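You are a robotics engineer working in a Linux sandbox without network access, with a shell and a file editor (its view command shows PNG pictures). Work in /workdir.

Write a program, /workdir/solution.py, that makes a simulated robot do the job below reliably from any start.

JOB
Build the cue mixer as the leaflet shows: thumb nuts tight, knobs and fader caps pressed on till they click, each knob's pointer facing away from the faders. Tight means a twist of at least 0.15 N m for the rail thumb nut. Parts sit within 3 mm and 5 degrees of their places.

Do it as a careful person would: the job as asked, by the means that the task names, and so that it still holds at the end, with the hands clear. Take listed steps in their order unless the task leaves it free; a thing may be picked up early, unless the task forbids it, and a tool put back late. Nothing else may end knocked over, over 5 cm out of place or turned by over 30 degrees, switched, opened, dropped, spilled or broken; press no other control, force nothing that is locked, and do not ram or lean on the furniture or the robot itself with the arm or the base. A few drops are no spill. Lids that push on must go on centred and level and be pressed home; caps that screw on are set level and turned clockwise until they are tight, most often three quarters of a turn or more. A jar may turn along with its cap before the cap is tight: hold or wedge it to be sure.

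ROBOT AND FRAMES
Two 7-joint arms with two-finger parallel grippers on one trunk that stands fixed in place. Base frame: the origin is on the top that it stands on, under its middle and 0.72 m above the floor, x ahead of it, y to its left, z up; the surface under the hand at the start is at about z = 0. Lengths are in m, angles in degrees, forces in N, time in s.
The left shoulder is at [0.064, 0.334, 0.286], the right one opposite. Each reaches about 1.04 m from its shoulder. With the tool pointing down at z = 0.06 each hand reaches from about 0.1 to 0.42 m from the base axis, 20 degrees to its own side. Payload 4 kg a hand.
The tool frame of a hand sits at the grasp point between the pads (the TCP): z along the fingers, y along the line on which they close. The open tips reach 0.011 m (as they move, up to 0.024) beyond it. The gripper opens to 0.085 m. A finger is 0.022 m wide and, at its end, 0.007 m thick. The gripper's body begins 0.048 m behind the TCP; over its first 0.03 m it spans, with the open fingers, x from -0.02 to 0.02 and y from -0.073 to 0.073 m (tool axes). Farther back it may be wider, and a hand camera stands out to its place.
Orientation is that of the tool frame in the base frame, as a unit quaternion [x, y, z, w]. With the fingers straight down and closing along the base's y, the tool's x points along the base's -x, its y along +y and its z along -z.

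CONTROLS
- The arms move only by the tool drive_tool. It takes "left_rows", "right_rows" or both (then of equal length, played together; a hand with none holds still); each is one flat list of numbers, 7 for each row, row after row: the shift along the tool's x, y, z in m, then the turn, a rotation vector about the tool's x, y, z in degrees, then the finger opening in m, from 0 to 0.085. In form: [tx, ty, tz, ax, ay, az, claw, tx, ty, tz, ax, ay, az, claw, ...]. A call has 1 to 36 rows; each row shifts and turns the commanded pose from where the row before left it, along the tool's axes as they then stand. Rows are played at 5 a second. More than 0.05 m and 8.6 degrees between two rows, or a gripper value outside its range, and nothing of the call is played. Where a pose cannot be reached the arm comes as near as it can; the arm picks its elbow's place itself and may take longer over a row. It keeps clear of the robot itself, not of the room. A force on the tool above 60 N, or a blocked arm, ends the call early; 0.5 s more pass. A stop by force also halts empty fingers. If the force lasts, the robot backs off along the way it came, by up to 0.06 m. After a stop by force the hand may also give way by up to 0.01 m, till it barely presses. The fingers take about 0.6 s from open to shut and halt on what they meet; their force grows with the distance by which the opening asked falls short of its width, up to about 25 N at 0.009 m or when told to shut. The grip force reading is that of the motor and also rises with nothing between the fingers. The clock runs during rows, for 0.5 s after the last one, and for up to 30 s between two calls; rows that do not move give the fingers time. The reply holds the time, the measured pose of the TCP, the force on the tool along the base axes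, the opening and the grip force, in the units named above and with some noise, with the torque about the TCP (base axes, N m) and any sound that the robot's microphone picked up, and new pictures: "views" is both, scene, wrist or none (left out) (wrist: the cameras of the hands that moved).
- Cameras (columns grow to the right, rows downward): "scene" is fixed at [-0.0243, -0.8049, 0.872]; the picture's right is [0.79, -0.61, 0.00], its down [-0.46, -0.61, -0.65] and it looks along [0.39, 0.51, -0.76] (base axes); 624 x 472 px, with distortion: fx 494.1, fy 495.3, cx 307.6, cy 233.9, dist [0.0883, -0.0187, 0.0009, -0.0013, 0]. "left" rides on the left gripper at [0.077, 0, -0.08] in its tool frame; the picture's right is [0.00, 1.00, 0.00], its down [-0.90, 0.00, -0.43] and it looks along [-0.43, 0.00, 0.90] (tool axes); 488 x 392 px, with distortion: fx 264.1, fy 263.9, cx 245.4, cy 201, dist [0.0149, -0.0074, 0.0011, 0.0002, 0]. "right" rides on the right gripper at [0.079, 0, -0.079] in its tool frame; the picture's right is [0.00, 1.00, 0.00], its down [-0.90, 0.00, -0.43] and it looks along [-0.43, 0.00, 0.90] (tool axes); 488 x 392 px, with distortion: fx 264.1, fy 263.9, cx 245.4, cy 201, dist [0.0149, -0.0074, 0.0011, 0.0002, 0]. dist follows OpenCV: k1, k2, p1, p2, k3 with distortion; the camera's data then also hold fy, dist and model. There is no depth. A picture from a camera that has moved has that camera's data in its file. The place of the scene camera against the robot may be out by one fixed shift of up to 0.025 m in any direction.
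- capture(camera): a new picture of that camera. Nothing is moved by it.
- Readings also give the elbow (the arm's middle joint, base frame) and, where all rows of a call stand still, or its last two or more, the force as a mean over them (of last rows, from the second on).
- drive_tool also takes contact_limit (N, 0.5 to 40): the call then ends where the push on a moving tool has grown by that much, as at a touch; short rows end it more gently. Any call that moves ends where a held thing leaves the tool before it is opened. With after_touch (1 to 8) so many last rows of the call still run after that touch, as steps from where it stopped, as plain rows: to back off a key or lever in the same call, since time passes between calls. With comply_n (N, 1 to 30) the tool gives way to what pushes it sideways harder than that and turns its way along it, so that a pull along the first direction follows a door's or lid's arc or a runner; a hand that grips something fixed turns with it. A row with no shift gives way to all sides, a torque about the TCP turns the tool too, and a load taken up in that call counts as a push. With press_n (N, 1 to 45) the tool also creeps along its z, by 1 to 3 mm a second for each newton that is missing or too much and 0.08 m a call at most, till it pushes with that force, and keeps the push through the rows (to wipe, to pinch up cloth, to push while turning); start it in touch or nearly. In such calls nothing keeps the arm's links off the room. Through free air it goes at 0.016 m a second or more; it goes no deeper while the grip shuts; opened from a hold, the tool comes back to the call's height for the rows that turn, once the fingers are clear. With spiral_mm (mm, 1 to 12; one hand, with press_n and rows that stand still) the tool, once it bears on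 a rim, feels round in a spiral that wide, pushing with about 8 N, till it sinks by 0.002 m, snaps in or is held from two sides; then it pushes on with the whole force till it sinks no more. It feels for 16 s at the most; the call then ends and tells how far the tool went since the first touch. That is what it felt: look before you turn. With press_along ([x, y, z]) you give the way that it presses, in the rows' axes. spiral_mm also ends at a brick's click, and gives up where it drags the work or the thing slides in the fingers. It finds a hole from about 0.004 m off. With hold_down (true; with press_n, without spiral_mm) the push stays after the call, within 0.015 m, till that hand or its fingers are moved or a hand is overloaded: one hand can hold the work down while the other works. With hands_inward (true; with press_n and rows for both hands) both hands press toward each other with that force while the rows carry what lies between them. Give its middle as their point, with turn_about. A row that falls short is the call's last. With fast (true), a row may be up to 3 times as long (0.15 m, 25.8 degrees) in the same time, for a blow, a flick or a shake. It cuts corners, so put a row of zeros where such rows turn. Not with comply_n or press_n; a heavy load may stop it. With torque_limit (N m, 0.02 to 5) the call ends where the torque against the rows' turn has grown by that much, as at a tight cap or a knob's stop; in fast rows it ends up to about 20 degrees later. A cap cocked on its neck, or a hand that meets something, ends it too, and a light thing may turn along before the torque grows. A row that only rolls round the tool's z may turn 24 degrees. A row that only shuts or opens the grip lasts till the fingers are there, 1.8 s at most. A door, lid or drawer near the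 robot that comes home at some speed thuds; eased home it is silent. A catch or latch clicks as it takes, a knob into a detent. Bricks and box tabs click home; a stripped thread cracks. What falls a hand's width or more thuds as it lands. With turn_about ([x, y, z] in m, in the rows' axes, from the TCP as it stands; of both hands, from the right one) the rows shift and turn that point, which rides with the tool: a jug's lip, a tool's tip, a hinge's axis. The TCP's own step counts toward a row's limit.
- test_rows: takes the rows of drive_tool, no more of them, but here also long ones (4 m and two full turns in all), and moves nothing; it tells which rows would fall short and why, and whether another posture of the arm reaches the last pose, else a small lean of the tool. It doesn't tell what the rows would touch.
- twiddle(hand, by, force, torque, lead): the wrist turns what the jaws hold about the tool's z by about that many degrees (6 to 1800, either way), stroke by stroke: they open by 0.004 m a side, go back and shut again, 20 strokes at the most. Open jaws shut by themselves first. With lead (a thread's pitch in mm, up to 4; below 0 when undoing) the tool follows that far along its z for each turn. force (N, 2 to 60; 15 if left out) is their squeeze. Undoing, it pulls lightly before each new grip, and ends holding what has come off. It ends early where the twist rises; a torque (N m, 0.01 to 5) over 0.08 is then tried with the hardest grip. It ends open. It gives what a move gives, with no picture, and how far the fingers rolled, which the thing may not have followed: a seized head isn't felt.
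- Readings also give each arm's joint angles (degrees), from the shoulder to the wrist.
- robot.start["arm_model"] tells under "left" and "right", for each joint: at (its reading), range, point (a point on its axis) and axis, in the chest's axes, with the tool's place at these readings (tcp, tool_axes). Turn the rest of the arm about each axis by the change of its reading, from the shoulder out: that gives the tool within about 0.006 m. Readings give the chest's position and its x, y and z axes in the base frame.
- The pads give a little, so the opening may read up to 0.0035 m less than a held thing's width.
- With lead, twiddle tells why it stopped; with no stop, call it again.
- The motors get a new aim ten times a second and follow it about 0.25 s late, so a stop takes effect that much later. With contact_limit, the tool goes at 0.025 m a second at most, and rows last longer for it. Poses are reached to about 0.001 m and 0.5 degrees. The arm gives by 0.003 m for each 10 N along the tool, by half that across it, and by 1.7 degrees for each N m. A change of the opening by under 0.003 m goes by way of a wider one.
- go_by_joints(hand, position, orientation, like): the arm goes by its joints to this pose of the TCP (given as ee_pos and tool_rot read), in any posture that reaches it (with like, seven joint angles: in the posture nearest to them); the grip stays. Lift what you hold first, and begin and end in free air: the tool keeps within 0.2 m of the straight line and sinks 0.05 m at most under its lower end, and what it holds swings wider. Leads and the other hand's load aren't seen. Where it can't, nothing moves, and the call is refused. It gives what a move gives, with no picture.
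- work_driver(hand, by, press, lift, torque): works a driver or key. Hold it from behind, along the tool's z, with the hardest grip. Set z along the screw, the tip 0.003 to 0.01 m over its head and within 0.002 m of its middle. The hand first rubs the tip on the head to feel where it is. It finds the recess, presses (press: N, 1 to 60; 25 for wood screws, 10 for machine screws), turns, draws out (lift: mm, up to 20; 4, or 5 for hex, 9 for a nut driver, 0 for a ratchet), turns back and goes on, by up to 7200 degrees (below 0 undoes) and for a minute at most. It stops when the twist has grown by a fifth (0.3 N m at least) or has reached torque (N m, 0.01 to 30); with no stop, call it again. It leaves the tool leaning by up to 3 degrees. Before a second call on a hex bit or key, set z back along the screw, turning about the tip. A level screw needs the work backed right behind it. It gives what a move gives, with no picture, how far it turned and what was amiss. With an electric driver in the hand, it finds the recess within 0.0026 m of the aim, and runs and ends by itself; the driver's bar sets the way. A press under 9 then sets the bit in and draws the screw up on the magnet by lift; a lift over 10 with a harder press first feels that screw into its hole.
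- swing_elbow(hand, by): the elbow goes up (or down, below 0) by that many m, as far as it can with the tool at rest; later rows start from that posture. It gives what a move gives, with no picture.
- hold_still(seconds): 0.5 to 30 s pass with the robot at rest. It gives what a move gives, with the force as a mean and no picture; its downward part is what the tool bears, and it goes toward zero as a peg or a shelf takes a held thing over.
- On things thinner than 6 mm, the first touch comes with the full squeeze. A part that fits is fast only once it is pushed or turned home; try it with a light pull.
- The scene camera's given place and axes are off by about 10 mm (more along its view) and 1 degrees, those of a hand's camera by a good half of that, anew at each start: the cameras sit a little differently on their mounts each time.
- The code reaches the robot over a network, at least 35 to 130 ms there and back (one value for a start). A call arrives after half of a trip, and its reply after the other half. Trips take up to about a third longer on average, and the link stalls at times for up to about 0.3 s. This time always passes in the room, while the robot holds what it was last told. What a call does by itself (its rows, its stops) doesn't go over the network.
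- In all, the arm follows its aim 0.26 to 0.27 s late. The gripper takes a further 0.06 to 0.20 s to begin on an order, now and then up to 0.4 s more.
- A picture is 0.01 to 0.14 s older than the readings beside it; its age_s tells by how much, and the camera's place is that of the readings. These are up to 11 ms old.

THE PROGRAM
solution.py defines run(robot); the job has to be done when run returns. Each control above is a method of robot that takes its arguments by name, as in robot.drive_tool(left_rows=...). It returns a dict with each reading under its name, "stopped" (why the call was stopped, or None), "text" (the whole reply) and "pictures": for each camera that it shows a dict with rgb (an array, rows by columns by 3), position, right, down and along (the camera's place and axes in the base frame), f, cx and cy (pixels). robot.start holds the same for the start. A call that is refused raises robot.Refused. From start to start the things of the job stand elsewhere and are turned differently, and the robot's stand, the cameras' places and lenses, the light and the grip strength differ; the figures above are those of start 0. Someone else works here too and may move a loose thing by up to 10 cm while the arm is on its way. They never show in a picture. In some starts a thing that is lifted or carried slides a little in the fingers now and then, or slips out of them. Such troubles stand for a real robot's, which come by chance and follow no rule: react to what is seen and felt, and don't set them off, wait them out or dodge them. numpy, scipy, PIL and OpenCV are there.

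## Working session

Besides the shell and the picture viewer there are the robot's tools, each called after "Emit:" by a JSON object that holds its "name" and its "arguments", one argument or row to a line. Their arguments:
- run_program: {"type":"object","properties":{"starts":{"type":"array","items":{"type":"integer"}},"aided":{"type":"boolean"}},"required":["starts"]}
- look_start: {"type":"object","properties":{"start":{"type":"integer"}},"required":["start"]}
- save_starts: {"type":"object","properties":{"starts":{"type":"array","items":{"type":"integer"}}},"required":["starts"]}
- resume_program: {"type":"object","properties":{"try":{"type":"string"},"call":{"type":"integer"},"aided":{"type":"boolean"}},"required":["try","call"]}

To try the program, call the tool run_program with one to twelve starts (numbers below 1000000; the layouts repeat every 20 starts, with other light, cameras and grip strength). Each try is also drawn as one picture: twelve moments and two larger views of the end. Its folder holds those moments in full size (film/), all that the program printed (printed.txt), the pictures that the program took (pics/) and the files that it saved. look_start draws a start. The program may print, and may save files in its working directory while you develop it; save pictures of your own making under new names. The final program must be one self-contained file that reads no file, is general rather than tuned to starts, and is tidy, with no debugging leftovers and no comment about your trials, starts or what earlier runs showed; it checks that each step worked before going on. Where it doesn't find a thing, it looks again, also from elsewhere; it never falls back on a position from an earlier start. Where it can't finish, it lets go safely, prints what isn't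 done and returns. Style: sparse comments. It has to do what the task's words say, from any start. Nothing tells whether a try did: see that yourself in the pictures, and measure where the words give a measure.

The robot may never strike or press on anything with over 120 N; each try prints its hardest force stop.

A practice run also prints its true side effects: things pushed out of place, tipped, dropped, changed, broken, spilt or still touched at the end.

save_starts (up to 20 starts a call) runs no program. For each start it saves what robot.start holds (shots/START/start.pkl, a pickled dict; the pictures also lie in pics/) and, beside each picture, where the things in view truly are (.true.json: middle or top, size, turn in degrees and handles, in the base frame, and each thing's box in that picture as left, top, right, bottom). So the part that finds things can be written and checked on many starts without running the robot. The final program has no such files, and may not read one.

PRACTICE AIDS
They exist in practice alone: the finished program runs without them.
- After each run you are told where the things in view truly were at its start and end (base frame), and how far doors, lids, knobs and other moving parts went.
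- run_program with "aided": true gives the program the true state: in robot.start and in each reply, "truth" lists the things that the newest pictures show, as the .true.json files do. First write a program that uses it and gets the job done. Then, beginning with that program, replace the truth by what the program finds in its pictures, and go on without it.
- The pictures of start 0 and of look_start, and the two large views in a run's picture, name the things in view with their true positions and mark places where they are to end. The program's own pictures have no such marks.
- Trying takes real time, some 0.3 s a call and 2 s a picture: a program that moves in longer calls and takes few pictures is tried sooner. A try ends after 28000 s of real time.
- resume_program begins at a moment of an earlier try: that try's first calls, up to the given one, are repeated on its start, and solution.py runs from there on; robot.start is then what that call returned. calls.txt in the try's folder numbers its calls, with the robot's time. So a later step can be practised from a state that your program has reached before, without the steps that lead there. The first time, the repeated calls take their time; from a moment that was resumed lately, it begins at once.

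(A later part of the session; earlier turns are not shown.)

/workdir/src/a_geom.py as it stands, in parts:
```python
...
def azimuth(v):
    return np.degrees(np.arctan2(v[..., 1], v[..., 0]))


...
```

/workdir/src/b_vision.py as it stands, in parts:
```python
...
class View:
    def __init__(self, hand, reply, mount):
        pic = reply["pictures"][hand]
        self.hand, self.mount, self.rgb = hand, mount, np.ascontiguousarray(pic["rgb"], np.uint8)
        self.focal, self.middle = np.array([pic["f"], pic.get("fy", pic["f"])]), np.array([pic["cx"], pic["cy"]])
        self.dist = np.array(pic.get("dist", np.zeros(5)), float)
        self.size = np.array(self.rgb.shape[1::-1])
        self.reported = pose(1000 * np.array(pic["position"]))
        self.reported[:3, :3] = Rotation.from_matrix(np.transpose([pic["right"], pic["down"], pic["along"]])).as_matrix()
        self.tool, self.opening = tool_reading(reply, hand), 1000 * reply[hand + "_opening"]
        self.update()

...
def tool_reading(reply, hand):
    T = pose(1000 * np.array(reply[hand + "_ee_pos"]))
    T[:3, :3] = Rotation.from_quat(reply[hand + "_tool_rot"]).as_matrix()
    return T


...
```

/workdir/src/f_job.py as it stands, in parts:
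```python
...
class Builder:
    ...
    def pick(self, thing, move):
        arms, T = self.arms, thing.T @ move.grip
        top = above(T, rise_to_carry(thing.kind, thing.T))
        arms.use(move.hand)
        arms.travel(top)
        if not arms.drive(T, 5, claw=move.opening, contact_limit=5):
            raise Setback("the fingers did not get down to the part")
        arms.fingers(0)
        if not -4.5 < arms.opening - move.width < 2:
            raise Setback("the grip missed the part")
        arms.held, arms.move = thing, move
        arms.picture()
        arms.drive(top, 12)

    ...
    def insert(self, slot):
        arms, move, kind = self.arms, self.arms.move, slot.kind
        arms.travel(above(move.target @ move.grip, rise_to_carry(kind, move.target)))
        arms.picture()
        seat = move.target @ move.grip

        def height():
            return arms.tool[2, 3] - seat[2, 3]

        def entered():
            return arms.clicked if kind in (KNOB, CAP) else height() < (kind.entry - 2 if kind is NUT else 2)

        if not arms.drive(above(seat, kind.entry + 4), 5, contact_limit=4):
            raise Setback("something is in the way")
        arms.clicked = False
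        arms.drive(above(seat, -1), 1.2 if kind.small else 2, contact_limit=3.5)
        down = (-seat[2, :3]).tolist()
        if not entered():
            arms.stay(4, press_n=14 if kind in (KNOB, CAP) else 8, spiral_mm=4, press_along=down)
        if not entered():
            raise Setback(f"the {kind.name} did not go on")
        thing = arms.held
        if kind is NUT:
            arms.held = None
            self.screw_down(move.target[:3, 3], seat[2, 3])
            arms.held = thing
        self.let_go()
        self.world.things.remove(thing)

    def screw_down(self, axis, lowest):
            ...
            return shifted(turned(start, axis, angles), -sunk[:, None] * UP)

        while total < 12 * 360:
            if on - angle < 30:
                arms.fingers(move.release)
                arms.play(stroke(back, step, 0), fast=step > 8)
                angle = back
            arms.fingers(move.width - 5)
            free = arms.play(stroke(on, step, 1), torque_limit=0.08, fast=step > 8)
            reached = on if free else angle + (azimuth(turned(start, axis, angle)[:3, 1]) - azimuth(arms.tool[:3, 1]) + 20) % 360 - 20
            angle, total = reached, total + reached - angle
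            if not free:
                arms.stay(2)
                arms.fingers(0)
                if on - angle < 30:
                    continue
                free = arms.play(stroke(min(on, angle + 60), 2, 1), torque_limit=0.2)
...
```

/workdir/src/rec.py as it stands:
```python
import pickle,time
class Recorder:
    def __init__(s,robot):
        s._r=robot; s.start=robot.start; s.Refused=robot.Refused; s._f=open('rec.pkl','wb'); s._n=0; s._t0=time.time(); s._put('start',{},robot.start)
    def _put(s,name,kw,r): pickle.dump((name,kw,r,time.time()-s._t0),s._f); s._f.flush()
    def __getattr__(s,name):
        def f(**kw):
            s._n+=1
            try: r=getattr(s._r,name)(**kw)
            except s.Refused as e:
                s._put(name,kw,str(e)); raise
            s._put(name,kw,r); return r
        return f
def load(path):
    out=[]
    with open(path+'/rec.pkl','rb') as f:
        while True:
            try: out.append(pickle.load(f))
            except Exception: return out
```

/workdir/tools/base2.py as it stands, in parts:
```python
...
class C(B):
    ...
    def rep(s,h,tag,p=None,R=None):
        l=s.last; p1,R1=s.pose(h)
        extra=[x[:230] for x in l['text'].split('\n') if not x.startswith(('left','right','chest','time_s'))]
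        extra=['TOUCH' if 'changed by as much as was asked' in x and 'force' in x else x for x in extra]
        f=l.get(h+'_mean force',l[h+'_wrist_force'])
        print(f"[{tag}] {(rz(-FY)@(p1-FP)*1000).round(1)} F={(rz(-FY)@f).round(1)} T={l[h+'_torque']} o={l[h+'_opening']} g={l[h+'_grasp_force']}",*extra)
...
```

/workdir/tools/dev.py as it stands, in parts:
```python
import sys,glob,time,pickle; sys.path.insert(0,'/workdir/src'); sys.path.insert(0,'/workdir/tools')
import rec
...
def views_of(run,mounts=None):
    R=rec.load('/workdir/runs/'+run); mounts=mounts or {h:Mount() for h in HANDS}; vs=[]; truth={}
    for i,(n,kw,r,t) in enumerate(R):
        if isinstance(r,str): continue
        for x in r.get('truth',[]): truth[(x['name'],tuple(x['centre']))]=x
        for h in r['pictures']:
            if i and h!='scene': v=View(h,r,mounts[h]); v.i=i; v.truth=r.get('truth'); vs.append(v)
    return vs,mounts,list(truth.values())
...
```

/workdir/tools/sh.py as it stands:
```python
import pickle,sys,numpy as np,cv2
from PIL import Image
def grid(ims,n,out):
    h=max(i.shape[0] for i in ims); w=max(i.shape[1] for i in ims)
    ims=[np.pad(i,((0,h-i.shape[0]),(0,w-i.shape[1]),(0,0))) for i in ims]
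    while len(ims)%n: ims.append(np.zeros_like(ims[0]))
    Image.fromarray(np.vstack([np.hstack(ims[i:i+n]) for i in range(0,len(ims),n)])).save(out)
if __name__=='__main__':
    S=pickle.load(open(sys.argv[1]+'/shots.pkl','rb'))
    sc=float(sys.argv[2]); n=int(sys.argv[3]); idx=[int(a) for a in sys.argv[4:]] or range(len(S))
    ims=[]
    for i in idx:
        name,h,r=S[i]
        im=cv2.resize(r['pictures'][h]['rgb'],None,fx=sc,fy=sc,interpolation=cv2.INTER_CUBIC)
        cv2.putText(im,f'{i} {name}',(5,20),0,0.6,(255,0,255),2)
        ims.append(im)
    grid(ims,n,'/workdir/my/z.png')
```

View /workdir/runs/019_start41/film.png

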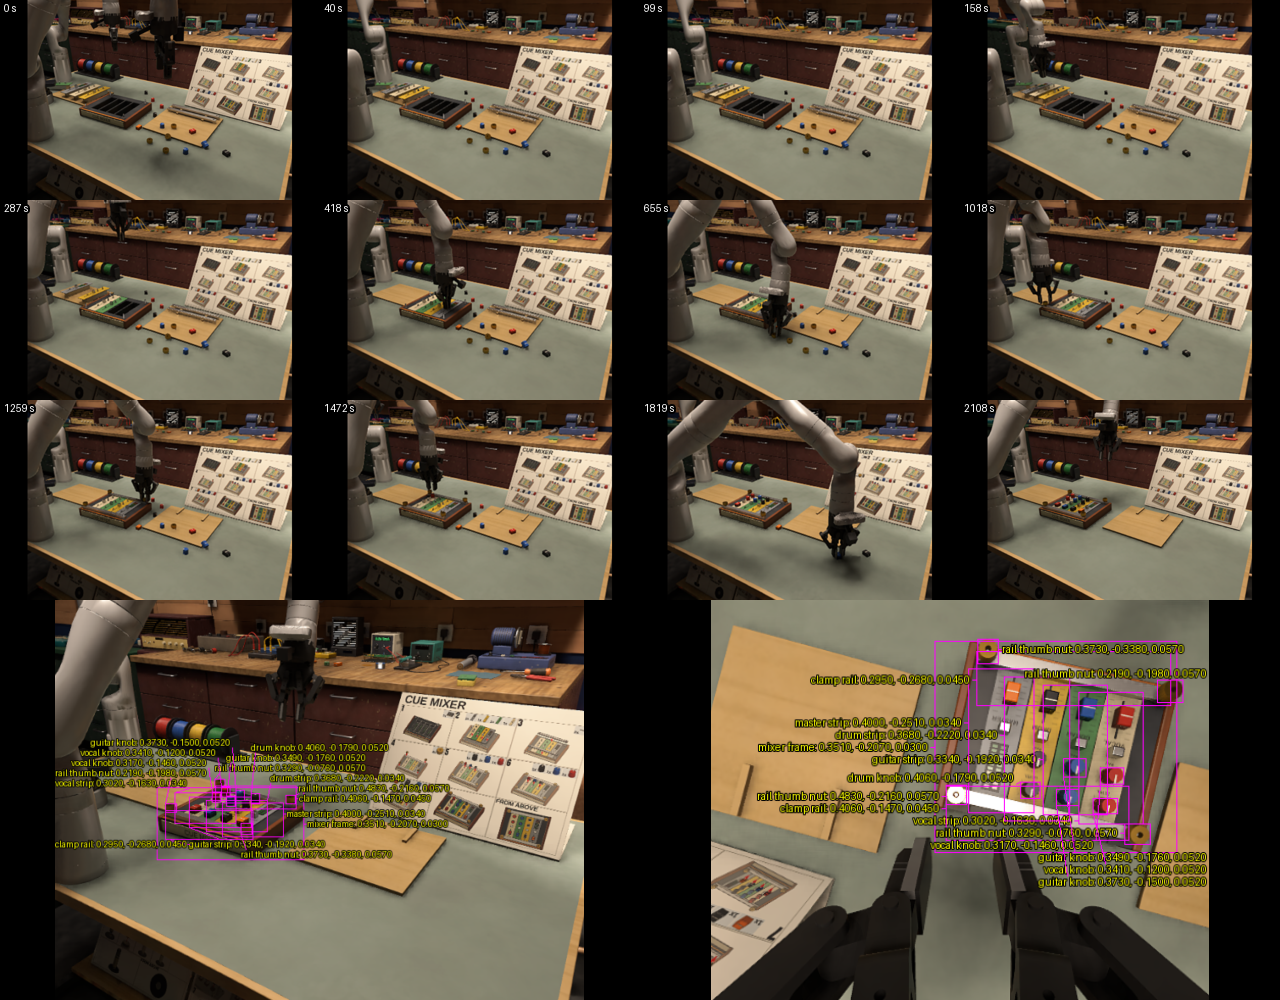

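```bash
cd /workdir; cat > tools/trace.py <<'E'
import sys; sys.path.insert(0,'/workdir/tools')
from dev import *
import re
for a in sys.argv[1:]:
    run,_,idx=a.partition(':'); R=rec.load('/workdir/runs/'+run); print('==',run)
    for i in [j for x in idx.split(',') for j in range(int(x.split('-')[0]),int(x.split('-')[-1])+1)]:
        n,kw,r,t=R[i]; h=kw.get('hand') or ('left' if 'left_rows' in kw else 'right')
        if isinstance(r,str): print(i,n[:5],'REFUSED',r[:60],(np.array(kw.get('position',0))*1000).round(),np.round(kw.get('like',0))); continue
        T=tool_reading(r,h); o=' '.join(f'{k[:4]}={v}' for k,v in kw.items() if k in ('contact_limit','torque_limit','press_n','spiral_mm','by'))
        rows=np.array(kw.get(h+'_rows',np.zeros(7))).reshape(-1,7); heard=re.findall('heard: (.*)',r['text']); f=lambda v,d=1:','.join(f'{x:.{d}f}' for x in v)
        print(i,n[0]+h[0],f"{r['time_s']:.1f}",f(T[:3,3]),f"yaw{azimuth(T[:3,1]):.0f} o{r[h+'_opening']*1000:.1f} g{r[h+'_grasp_force']:.0f} F",f(r.get(h+'_mean force',r[h+'_wrist_force'])),'Tz',r[h+'_torque'][2],f"q3={r[h+'_joint angles'][2]:.0f}",o,*heard,(r['stopped'] or '').split(';')[0].replace('stopped in ','').replace(f' ({h} hand)','')[:70],'PIC'*len(r['pictures']))
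E
python3 tools/trace.py 019_start41:262-269,410-452,498-506,283-289,392-398
```

```text
== 019_start41
262 gr 685.0 329.6,-76.6,106.9 yaw-43 o21.9 g37 F -0.9,0.5,0.1 Tz -0.01 q3=0   
263 dr 685.8 329.7,-76.9,106.8 yaw-43 o21.9 g37 F -0.0,-0.1,-0.2 Tz 0.01 q3=0   PIC
264 dr 687.0 329.4,-77.1,92.1 yaw-43 o21.9 g36 F -0.3,0.3,-0.6 Tz -0.04 q3=-0 cont=4  
265 dr 689.0 329.3,-76.3,85.3 yaw-43 o21.9 g37 F 0.2,0.4,0.2 Tz -0.01 q3=-0 cont=3.5 row 7: the force on the tool changed by as much as was asked 
266 tr 751.1 329.4,-76.8,82.7 yaw87 o32.9 g0 F -0.1,0.1,0.2 Tz -0.03 q3=62 by=1080  
267 tr 821.5 329.6,-76.5,79.9 yaw87 o32.9 g0 F 0.1,0.0,-0.1 Tz 0.0 q3=62 by=1080  
268 tr 868.7 330.2,-76.9,79.5 yaw-136 o33.5 g0 F 0.1,0.0,-0.1 Tz 0.0 q3=22 by=1080 the twist at the wrist rose to the torque asked for 
269 dr 870.0 330.2,-76.9,79.5 yaw-136 o29.6 g0 F -0.1,0.5,0.2 Tz -0.01 q3=22   
410 dr 1161.4 454.5,-476.2,107.0 yaw-108 o22.1 g37 F 0.3,-0.3,-0.1 Tz 0.01 q3=-0   
411 gr 1163.7 484.0,-216.0,107.1 yaw-82 o22.1 g37 F -0.2,0.7,-0.2 Tz -0.02 q3=-2   
412 dr 1164.5 484.1,-216.5,107.0 yaw-82 o22.1 g37 F -0.1,0.1,-0.2 Tz -0.01 q3=-2   PIC
413 dr 1165.7 483.0,-215.8,91.9 yaw-82 o22.1 g37 F 0.3,-0.6,-0.6 Tz 0.02 q3=-1 cont=4  
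414 dr 1167.7 483.8,-216.2,85.2 yaw-82 o22.1 g38 F 0.1,1.0,-0.9 Tz -0.01 q3=-1 cont=3.5 row 7: the force on the tool changed by as much as was asked 
415 dr 1169.0 483.8,-216.1,85.2 yaw-82 o22.1 g20 F 0.2,0.3,-0.1 Tz 0.0 q3=-1   
416 dr 1171.5 483.8,-215.9,85.0 yaw128 o22.1 g20 F -3.4,-1.0,-0.2 Tz 0.02 q3=68 torq=0.08  
417 dr 1172.5 484.8,-216.2,85.1 yaw128 o29.6 g0 F -0.9,-0.5,-0.0 Tz -0.03 q3=68   
418 dr 1177.1 484.0,-216.8,84.1 yaw80 o29.6 g0 F 0.7,-0.6,-0.3 Tz 0.01 q3=-72   
419 dr 1178.2 483.7,-215.9,83.9 yaw80 o22.1 g18 F 0.1,-0.8,0.3 Tz -0.05 q3=-72   
420 dr 1182.8 483.6,-216.3,82.6 yaw128 o21.7 g18 F -2.5,0.7,0.0 Tz 0.0 q3=75 torq=0.08  
421 dr 1184.3 483.9,-216.9,82.7 yaw128 o29.7 g0 F -0.5,-0.1,-0.2 Tz 0.0 q3=75   
422 dr 1189.0 484.6,-216.4,82.7 yaw80 o29.7 g0 F -0.4,1.0,-0.1 Tz 0.0 q3=-68   
423 dr 1190.2 484.5,-216.0,83.4 yaw80 o21.8 g18 F -0.2,0.0,1.6 Tz 0.01 q3=-68   
424 dr 1194.8 484.0,-215.8,81.4 yaw128 o21.8 g18 F -0.3,2.7,0.3 Tz -0.02 q3=71 torq=0.08  
425 dr 1195.7 483.9,-216.5,81.7 yaw128 o29.8 g0 F 0.2,0.5,0.0 Tz 0.01 q3=71   
426 dr 1200.3 483.9,-217.4,81.3 yaw80 o29.8 g0 F 0.1,1.0,0.3 Tz -0.02 q3=-62   
427 dr 1201.5 484.3,-216.1,81.1 yaw80 o21.7 g18 F 0.2,0.7,0.2 Tz 0.01 q3=-62   
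428 dr 1206.1 484.1,-215.9,80.0 yaw128 o21.7 g18 F -1.6,1.0,1.1 Tz 0.01 q3=71 torq=0.08  
429 dr 1207.0 483.8,-216.8,78.9 yaw128 o30.0 g0 F -0.5,1.0,0.4 Tz -0.04 q3=71   
430 dr 1211.7 484.1,-216.3,79.6 yaw80 o30.0 g0 F -0.4,-0.6,0.1 Tz -0.02 q3=-63   
431 dr 1212.6 484.2,-216.0,79.6 yaw80 o21.4 g18 F 0.1,0.6,0.0 Tz 0.02 q3=-62   
432 dr 1217.2 484.0,-215.6,78.7 yaw128 o21.4 g18 F -2.5,0.0,1.4 Tz -0.03 q3=72 torq=0.08  
433 dr 1218.5 483.9,-215.8,77.4 yaw128 o30.2 g0 F -0.3,-0.4,0.5 Tz 0.03 q3=72   
434 dr 1223.1 484.2,-217.5,78.2 yaw80 o30.2 g0 F -1.3,-0.7,-0.2 Tz -0.01 q3=-68   
435 dr 1224.2 484.5,-216.1,78.3 yaw80 o22.3 g18 F 0.7,1.4,-0.1 Tz -0.04 q3=-68   
436 dr 1229.1 484.3,-215.7,76.6 yaw128 o21.6 g17 F -0.8,1.5,-0.1 Tz 0.0 q3=63 torq=0.08  
437 dr 1230.0 483.9,-216.8,76.6 yaw128 o29.7 g0 F -0.2,0.8,-0.4 Tz 0.03 q3=63   
438 dr 1234.7 484.1,-217.5,76.7 yaw80 o29.7 g0 F -0.3,0.5,-0.2 Tz -0.03 q3=-67   
439 dr 1235.6 484.2,-216.1,76.4 yaw80 o22.0 g18 F -0.1,1.8,-0.3 Tz -0.03 q3=-67   
440 dr 1240.2 483.8,-215.7,74.9 yaw128 o21.6 g18 F -3.1,-1.1,-0.7 Tz 0.04 q3=70 torq=0.08  
441 dr 1241.2 483.8,-215.7,74.9 yaw128 o21.6 g18 F -3.5,-0.0,0.0 Tz 0.02 q3=70   
442 dr 1242.2 483.8,-215.7,74.9 yaw128 o21.6 g36 F -1.9,-0.1,0.2 Tz -0.03 q3=70   
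443 dr 1243.1 483.9,-215.7,75.0 yaw128 o29.7 g0 F -0.5,0.2,-0.1 Tz 0.0 q3=70   
444 dr 1247.9 484.5,-216.7,74.3 yaw80 o29.7 g0 F 0.1,-0.2,0.8 Tz 0.01 q3=-64   
445 dr 1249.0 484.5,-216.0,74.3 yaw80 o21.9 g18 F 0.2,0.5,0.0 Tz 0.02 q3=-64   
446 dr 1250.5 484.0,-216.5,74.1 yaw19 o21.9 g18 F 0.1,0.8,0.7 Tz 0.01 q3=-24 torq=0.08 row 5: the torque grew by the amount asked 
447 dr 1251.5 483.9,-216.6,74.0 yaw19 o21.9 g18 F -0.1,-0.1,0.4 Tz 0.02 q3=-24   
448 dr 1252.7 483.9,-216.6,74.0 yaw19 o21.9 g36 F -0.3,-0.1,0.1 Tz 0.0 q3=-25   
449 dr 1259.4 483.5,-216.0,74.3 yaw-41 o21.9 g36 F -1.7,0.0,-13.4 Tz 0.01 q3=-9 torq=0.2  
450 dr 1260.4 483.5,-216.0,74.4 yaw-41 o21.9 g35 F -2.4,1.2,-14.4 Tz 0.03 q3=-9   
451 tr 1272.2 483.8,-215.5,74.1 yaw-72 o32.4 g0 F -0.2,-0.0,-0.1 Tz -0.01 q3=0 by=120 the twist at the wrist rose to the torque asked for 
452 dr 1273.5 483.8,-215.5,74.1 yaw-72 o29.6 g0 F -0.1,-0.2,-0.1 Tz 0.01 q3=0   
498 dr 1387.6 374.8,-338.3,76.3 yaw65 o30.1 g0 F 0.4,0.8,-0.2 Tz 0.02 q3=-75   
499 dr 1388.8 373.8,-337.6,76.5 yaw65 o21.8 g18 F -0.0,0.5,0.1 Tz 0.01 q3=-75   
500 dr 1391.3 374.3,-337.4,74.7 yaw-77 o22.0 g18 F 0.3,2.5,0.2 Tz -0.11 q3=-8 torq=0.08 row 9: the torque grew by the amount asked 
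501 dr 1392.3 374.3,-337.4,74.7 yaw-76 o22.0 g16 F 1.4,1.3,-0.1 Tz -0.11 q3=-8   
502 dr 1393.2 374.3,-337.4,74.7 yaw-76 o21.5 g35 F 1.1,0.6,-0.0 Tz 0.01 q3=-8   
503 dr 1397.0 373.9,-337.6,74.9 yaw-89 o21.5 g36 F -3.2,0.0,0.2 Tz 0.0 q3=-4 torq=0.2 row 8: the torque grew by the amount asked 
504 dr 1397.9 373.9,-337.6,74.9 yaw-89 o21.5 g36 F -1.2,-0.3,-0.2 Tz -0.12 q3=-4   
505 tr 1413.3 372.2,-338.6,73.9 yaw152 o32.3 g0 F 0.0,-0.0,-0.0 Tz 0.0 q3=32 by=120  
506 dr 1414.6 372.2,-338.7,73.8 yaw152 o29.3 g0 F -0.1,0.0,0.2 Tz -0.04 q3=32   
283 dr 903.4 221.9,-197.0,107.3 yaw-53 o21.6 g36 F -0.0,-0.3,-0.2 Tz 0.01 q3=-3   PIC
284 dr 904.5 222.1,-197.3,91.3 yaw-53 o21.6 g37 F 0.6,-0.4,0.7 Tz 0.02 q3=-2 cont=4  
285 dr 906.3 222.0,-196.9,86.0 yaw-53 o21.6 g36 F -0.7,-0.1,0.1 Tz 0.02 q3=-2 cont=3.5 row 6: the force on the tool changed by as much as was asked 
286 dr 907.6 222.1,-196.9,86.0 yaw-53 o21.6 g20 F -2.3,1.4,0.2 Tz -0.02 q3=-2   
287 dr 909.5 222.3,-198.6,85.8 yaw-95 o21.6 g19 F 0.7,-0.5,-3.5 Tz 0.01 q3=4 torq=0.08  
288 dr 910.5 222.5,-198.7,86.9 yaw-95 o30.0 g0 F -0.1,-0.2,-1.0 Tz 0.0 q3=4   
289 dr 913.5 220.3,-194.5,86.6 yaw-5 o30.0 g0 F 0.2,0.6,0.4 Tz -0.02 q3=-12   
392 dr 1124.3 219.7,-195.4,80.1 yaw-5 o22.1 g18 F 0.7,-0.1,-0.3 Tz 0.01 q3=-20   
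393 dr 1125.2 219.8,-194.9,80.0 yaw-6 o22.1 g18 F 0.9,0.9,0.7 Tz -0.01 q3=-20 torq=0.08 row 2: the torque grew by the amount asked 
394 dr 1126.2 219.8,-194.9,80.0 yaw-6 o22.1 g18 F -0.1,0.6,0.1 Tz 0.02 q3=-20   
395 dr 1127.1 219.8,-194.9,80.0 yaw-6 o22.1 g36 F -0.6,1.9,0.2 Tz -0.05 q3=-20   
396 dr 1132.9 220.7,-196.4,80.0 yaw-29 o21.5 g35 F -0.4,0.4,-0.5 Tz -0.17 q3=-16 torq=0.2 row 13: the torque grew by the amount asked 
397 dr 1133.9 220.6,-196.4,80.0 yaw-29 o21.5 g35 F 0.1,0.2,0.2 Tz -0.03 q3=-16   
398 dr 1135.4 220.6,-196.4,80.0 yaw-29 o29.6 g0 F -0.0,0.1,0.1 Tz -0.02 q3=-16   
```

```bash
cd /workdir && ls -la && wc -l src/*.py tools/*.py && ls runs | tail -30 && cat solution.py
```

```text
total 40
drwxr-xr-x  9 agent agent 4096 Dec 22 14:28 .
drwxr-xr-x 22 root  root  4096 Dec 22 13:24 ..
drwxr-xr-x  2 agent agent 4096 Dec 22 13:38 my
drwxr-xr-x  2 agent agent 4096 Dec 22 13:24 pics
drwxr-xr-x 29 agent agent 4096 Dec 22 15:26 runs
drwxr-xr-x 22 agent agent 4096 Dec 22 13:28 shots
-rw-r--r--  1 agent agent  687 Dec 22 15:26 solution.py
drwxr-xr-x  3 agent agent 4096 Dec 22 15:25 src
drwxr-xr-x  3 agent agent 4096 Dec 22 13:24 start0
drwxr-xr-x  3 agent agent 4096 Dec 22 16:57 tools
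   147 src/a_geom.py
   342 src/b_vision.py
   446 src/c_world.py
   229 src/d_plan.py
   139 src/e_arms.py
   272 src/f_job.py
    66 src/harness.py
    19 src/rec.py
    50 tools/ba.py
    38 tools/base0.py
    83 tools/base1.py
    29 tools/base2.py
    11 tools/c15.py
    57 tools/dev.py
     5 tools/ed.py
    46 tools/ef.py
    31 tools/fitframe.py
    31 tools/fitframe2.py
    73 tools/joint.py
    23 tools/lay.py
    13 tools/mont.py
    13 tools/pics.py
    17 tools/sh.py
    10 tools/tr.py
    11 tools/trace.py
  2201 total
002_start1
003_start0
004_start15
005_start15
006_start15
007_start15
008_start15
009_start15
010_start15
011_start15
012_start15
013_start15
014_start15
015_start21
015_start22
015_start25
015_start36
016_start2
017_start41
017_start42
017_start43
017_start44
018_start43
019_start41
019_start42
019_start43
019_start44
import sys; sys.path.insert(0,'/workdir/src')
import harness
from harness import *
own=Builder.screw_down; count=[0]
def screw(b,axis,lowest):
    count[0]+=1; A=b.arms
    if count[0]>1:
        try: own(b,axis,lowest)
        except Setback as e: pass
    if angle_between(A.tool[:3,2],-UP)<3:
        for i in range(3 if count[0]==1 else 1):
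            r=A.call('twiddle',hand=A.hand,by=1080 if count[0]==1 else 120,lead=1.0,torque=0.2); log('twiddle',r['stopped'],r.get('fingers rolled'),r.get('strokes'),A.tool[2,3]-lowest)
            if r['stopped']: break
        A.aim[A.hand]=A.tool; A.claw[A.hand]=0
    elif count[0]==1: own(b,axis,lowest)
Builder.screw_down=screw
run=full
```

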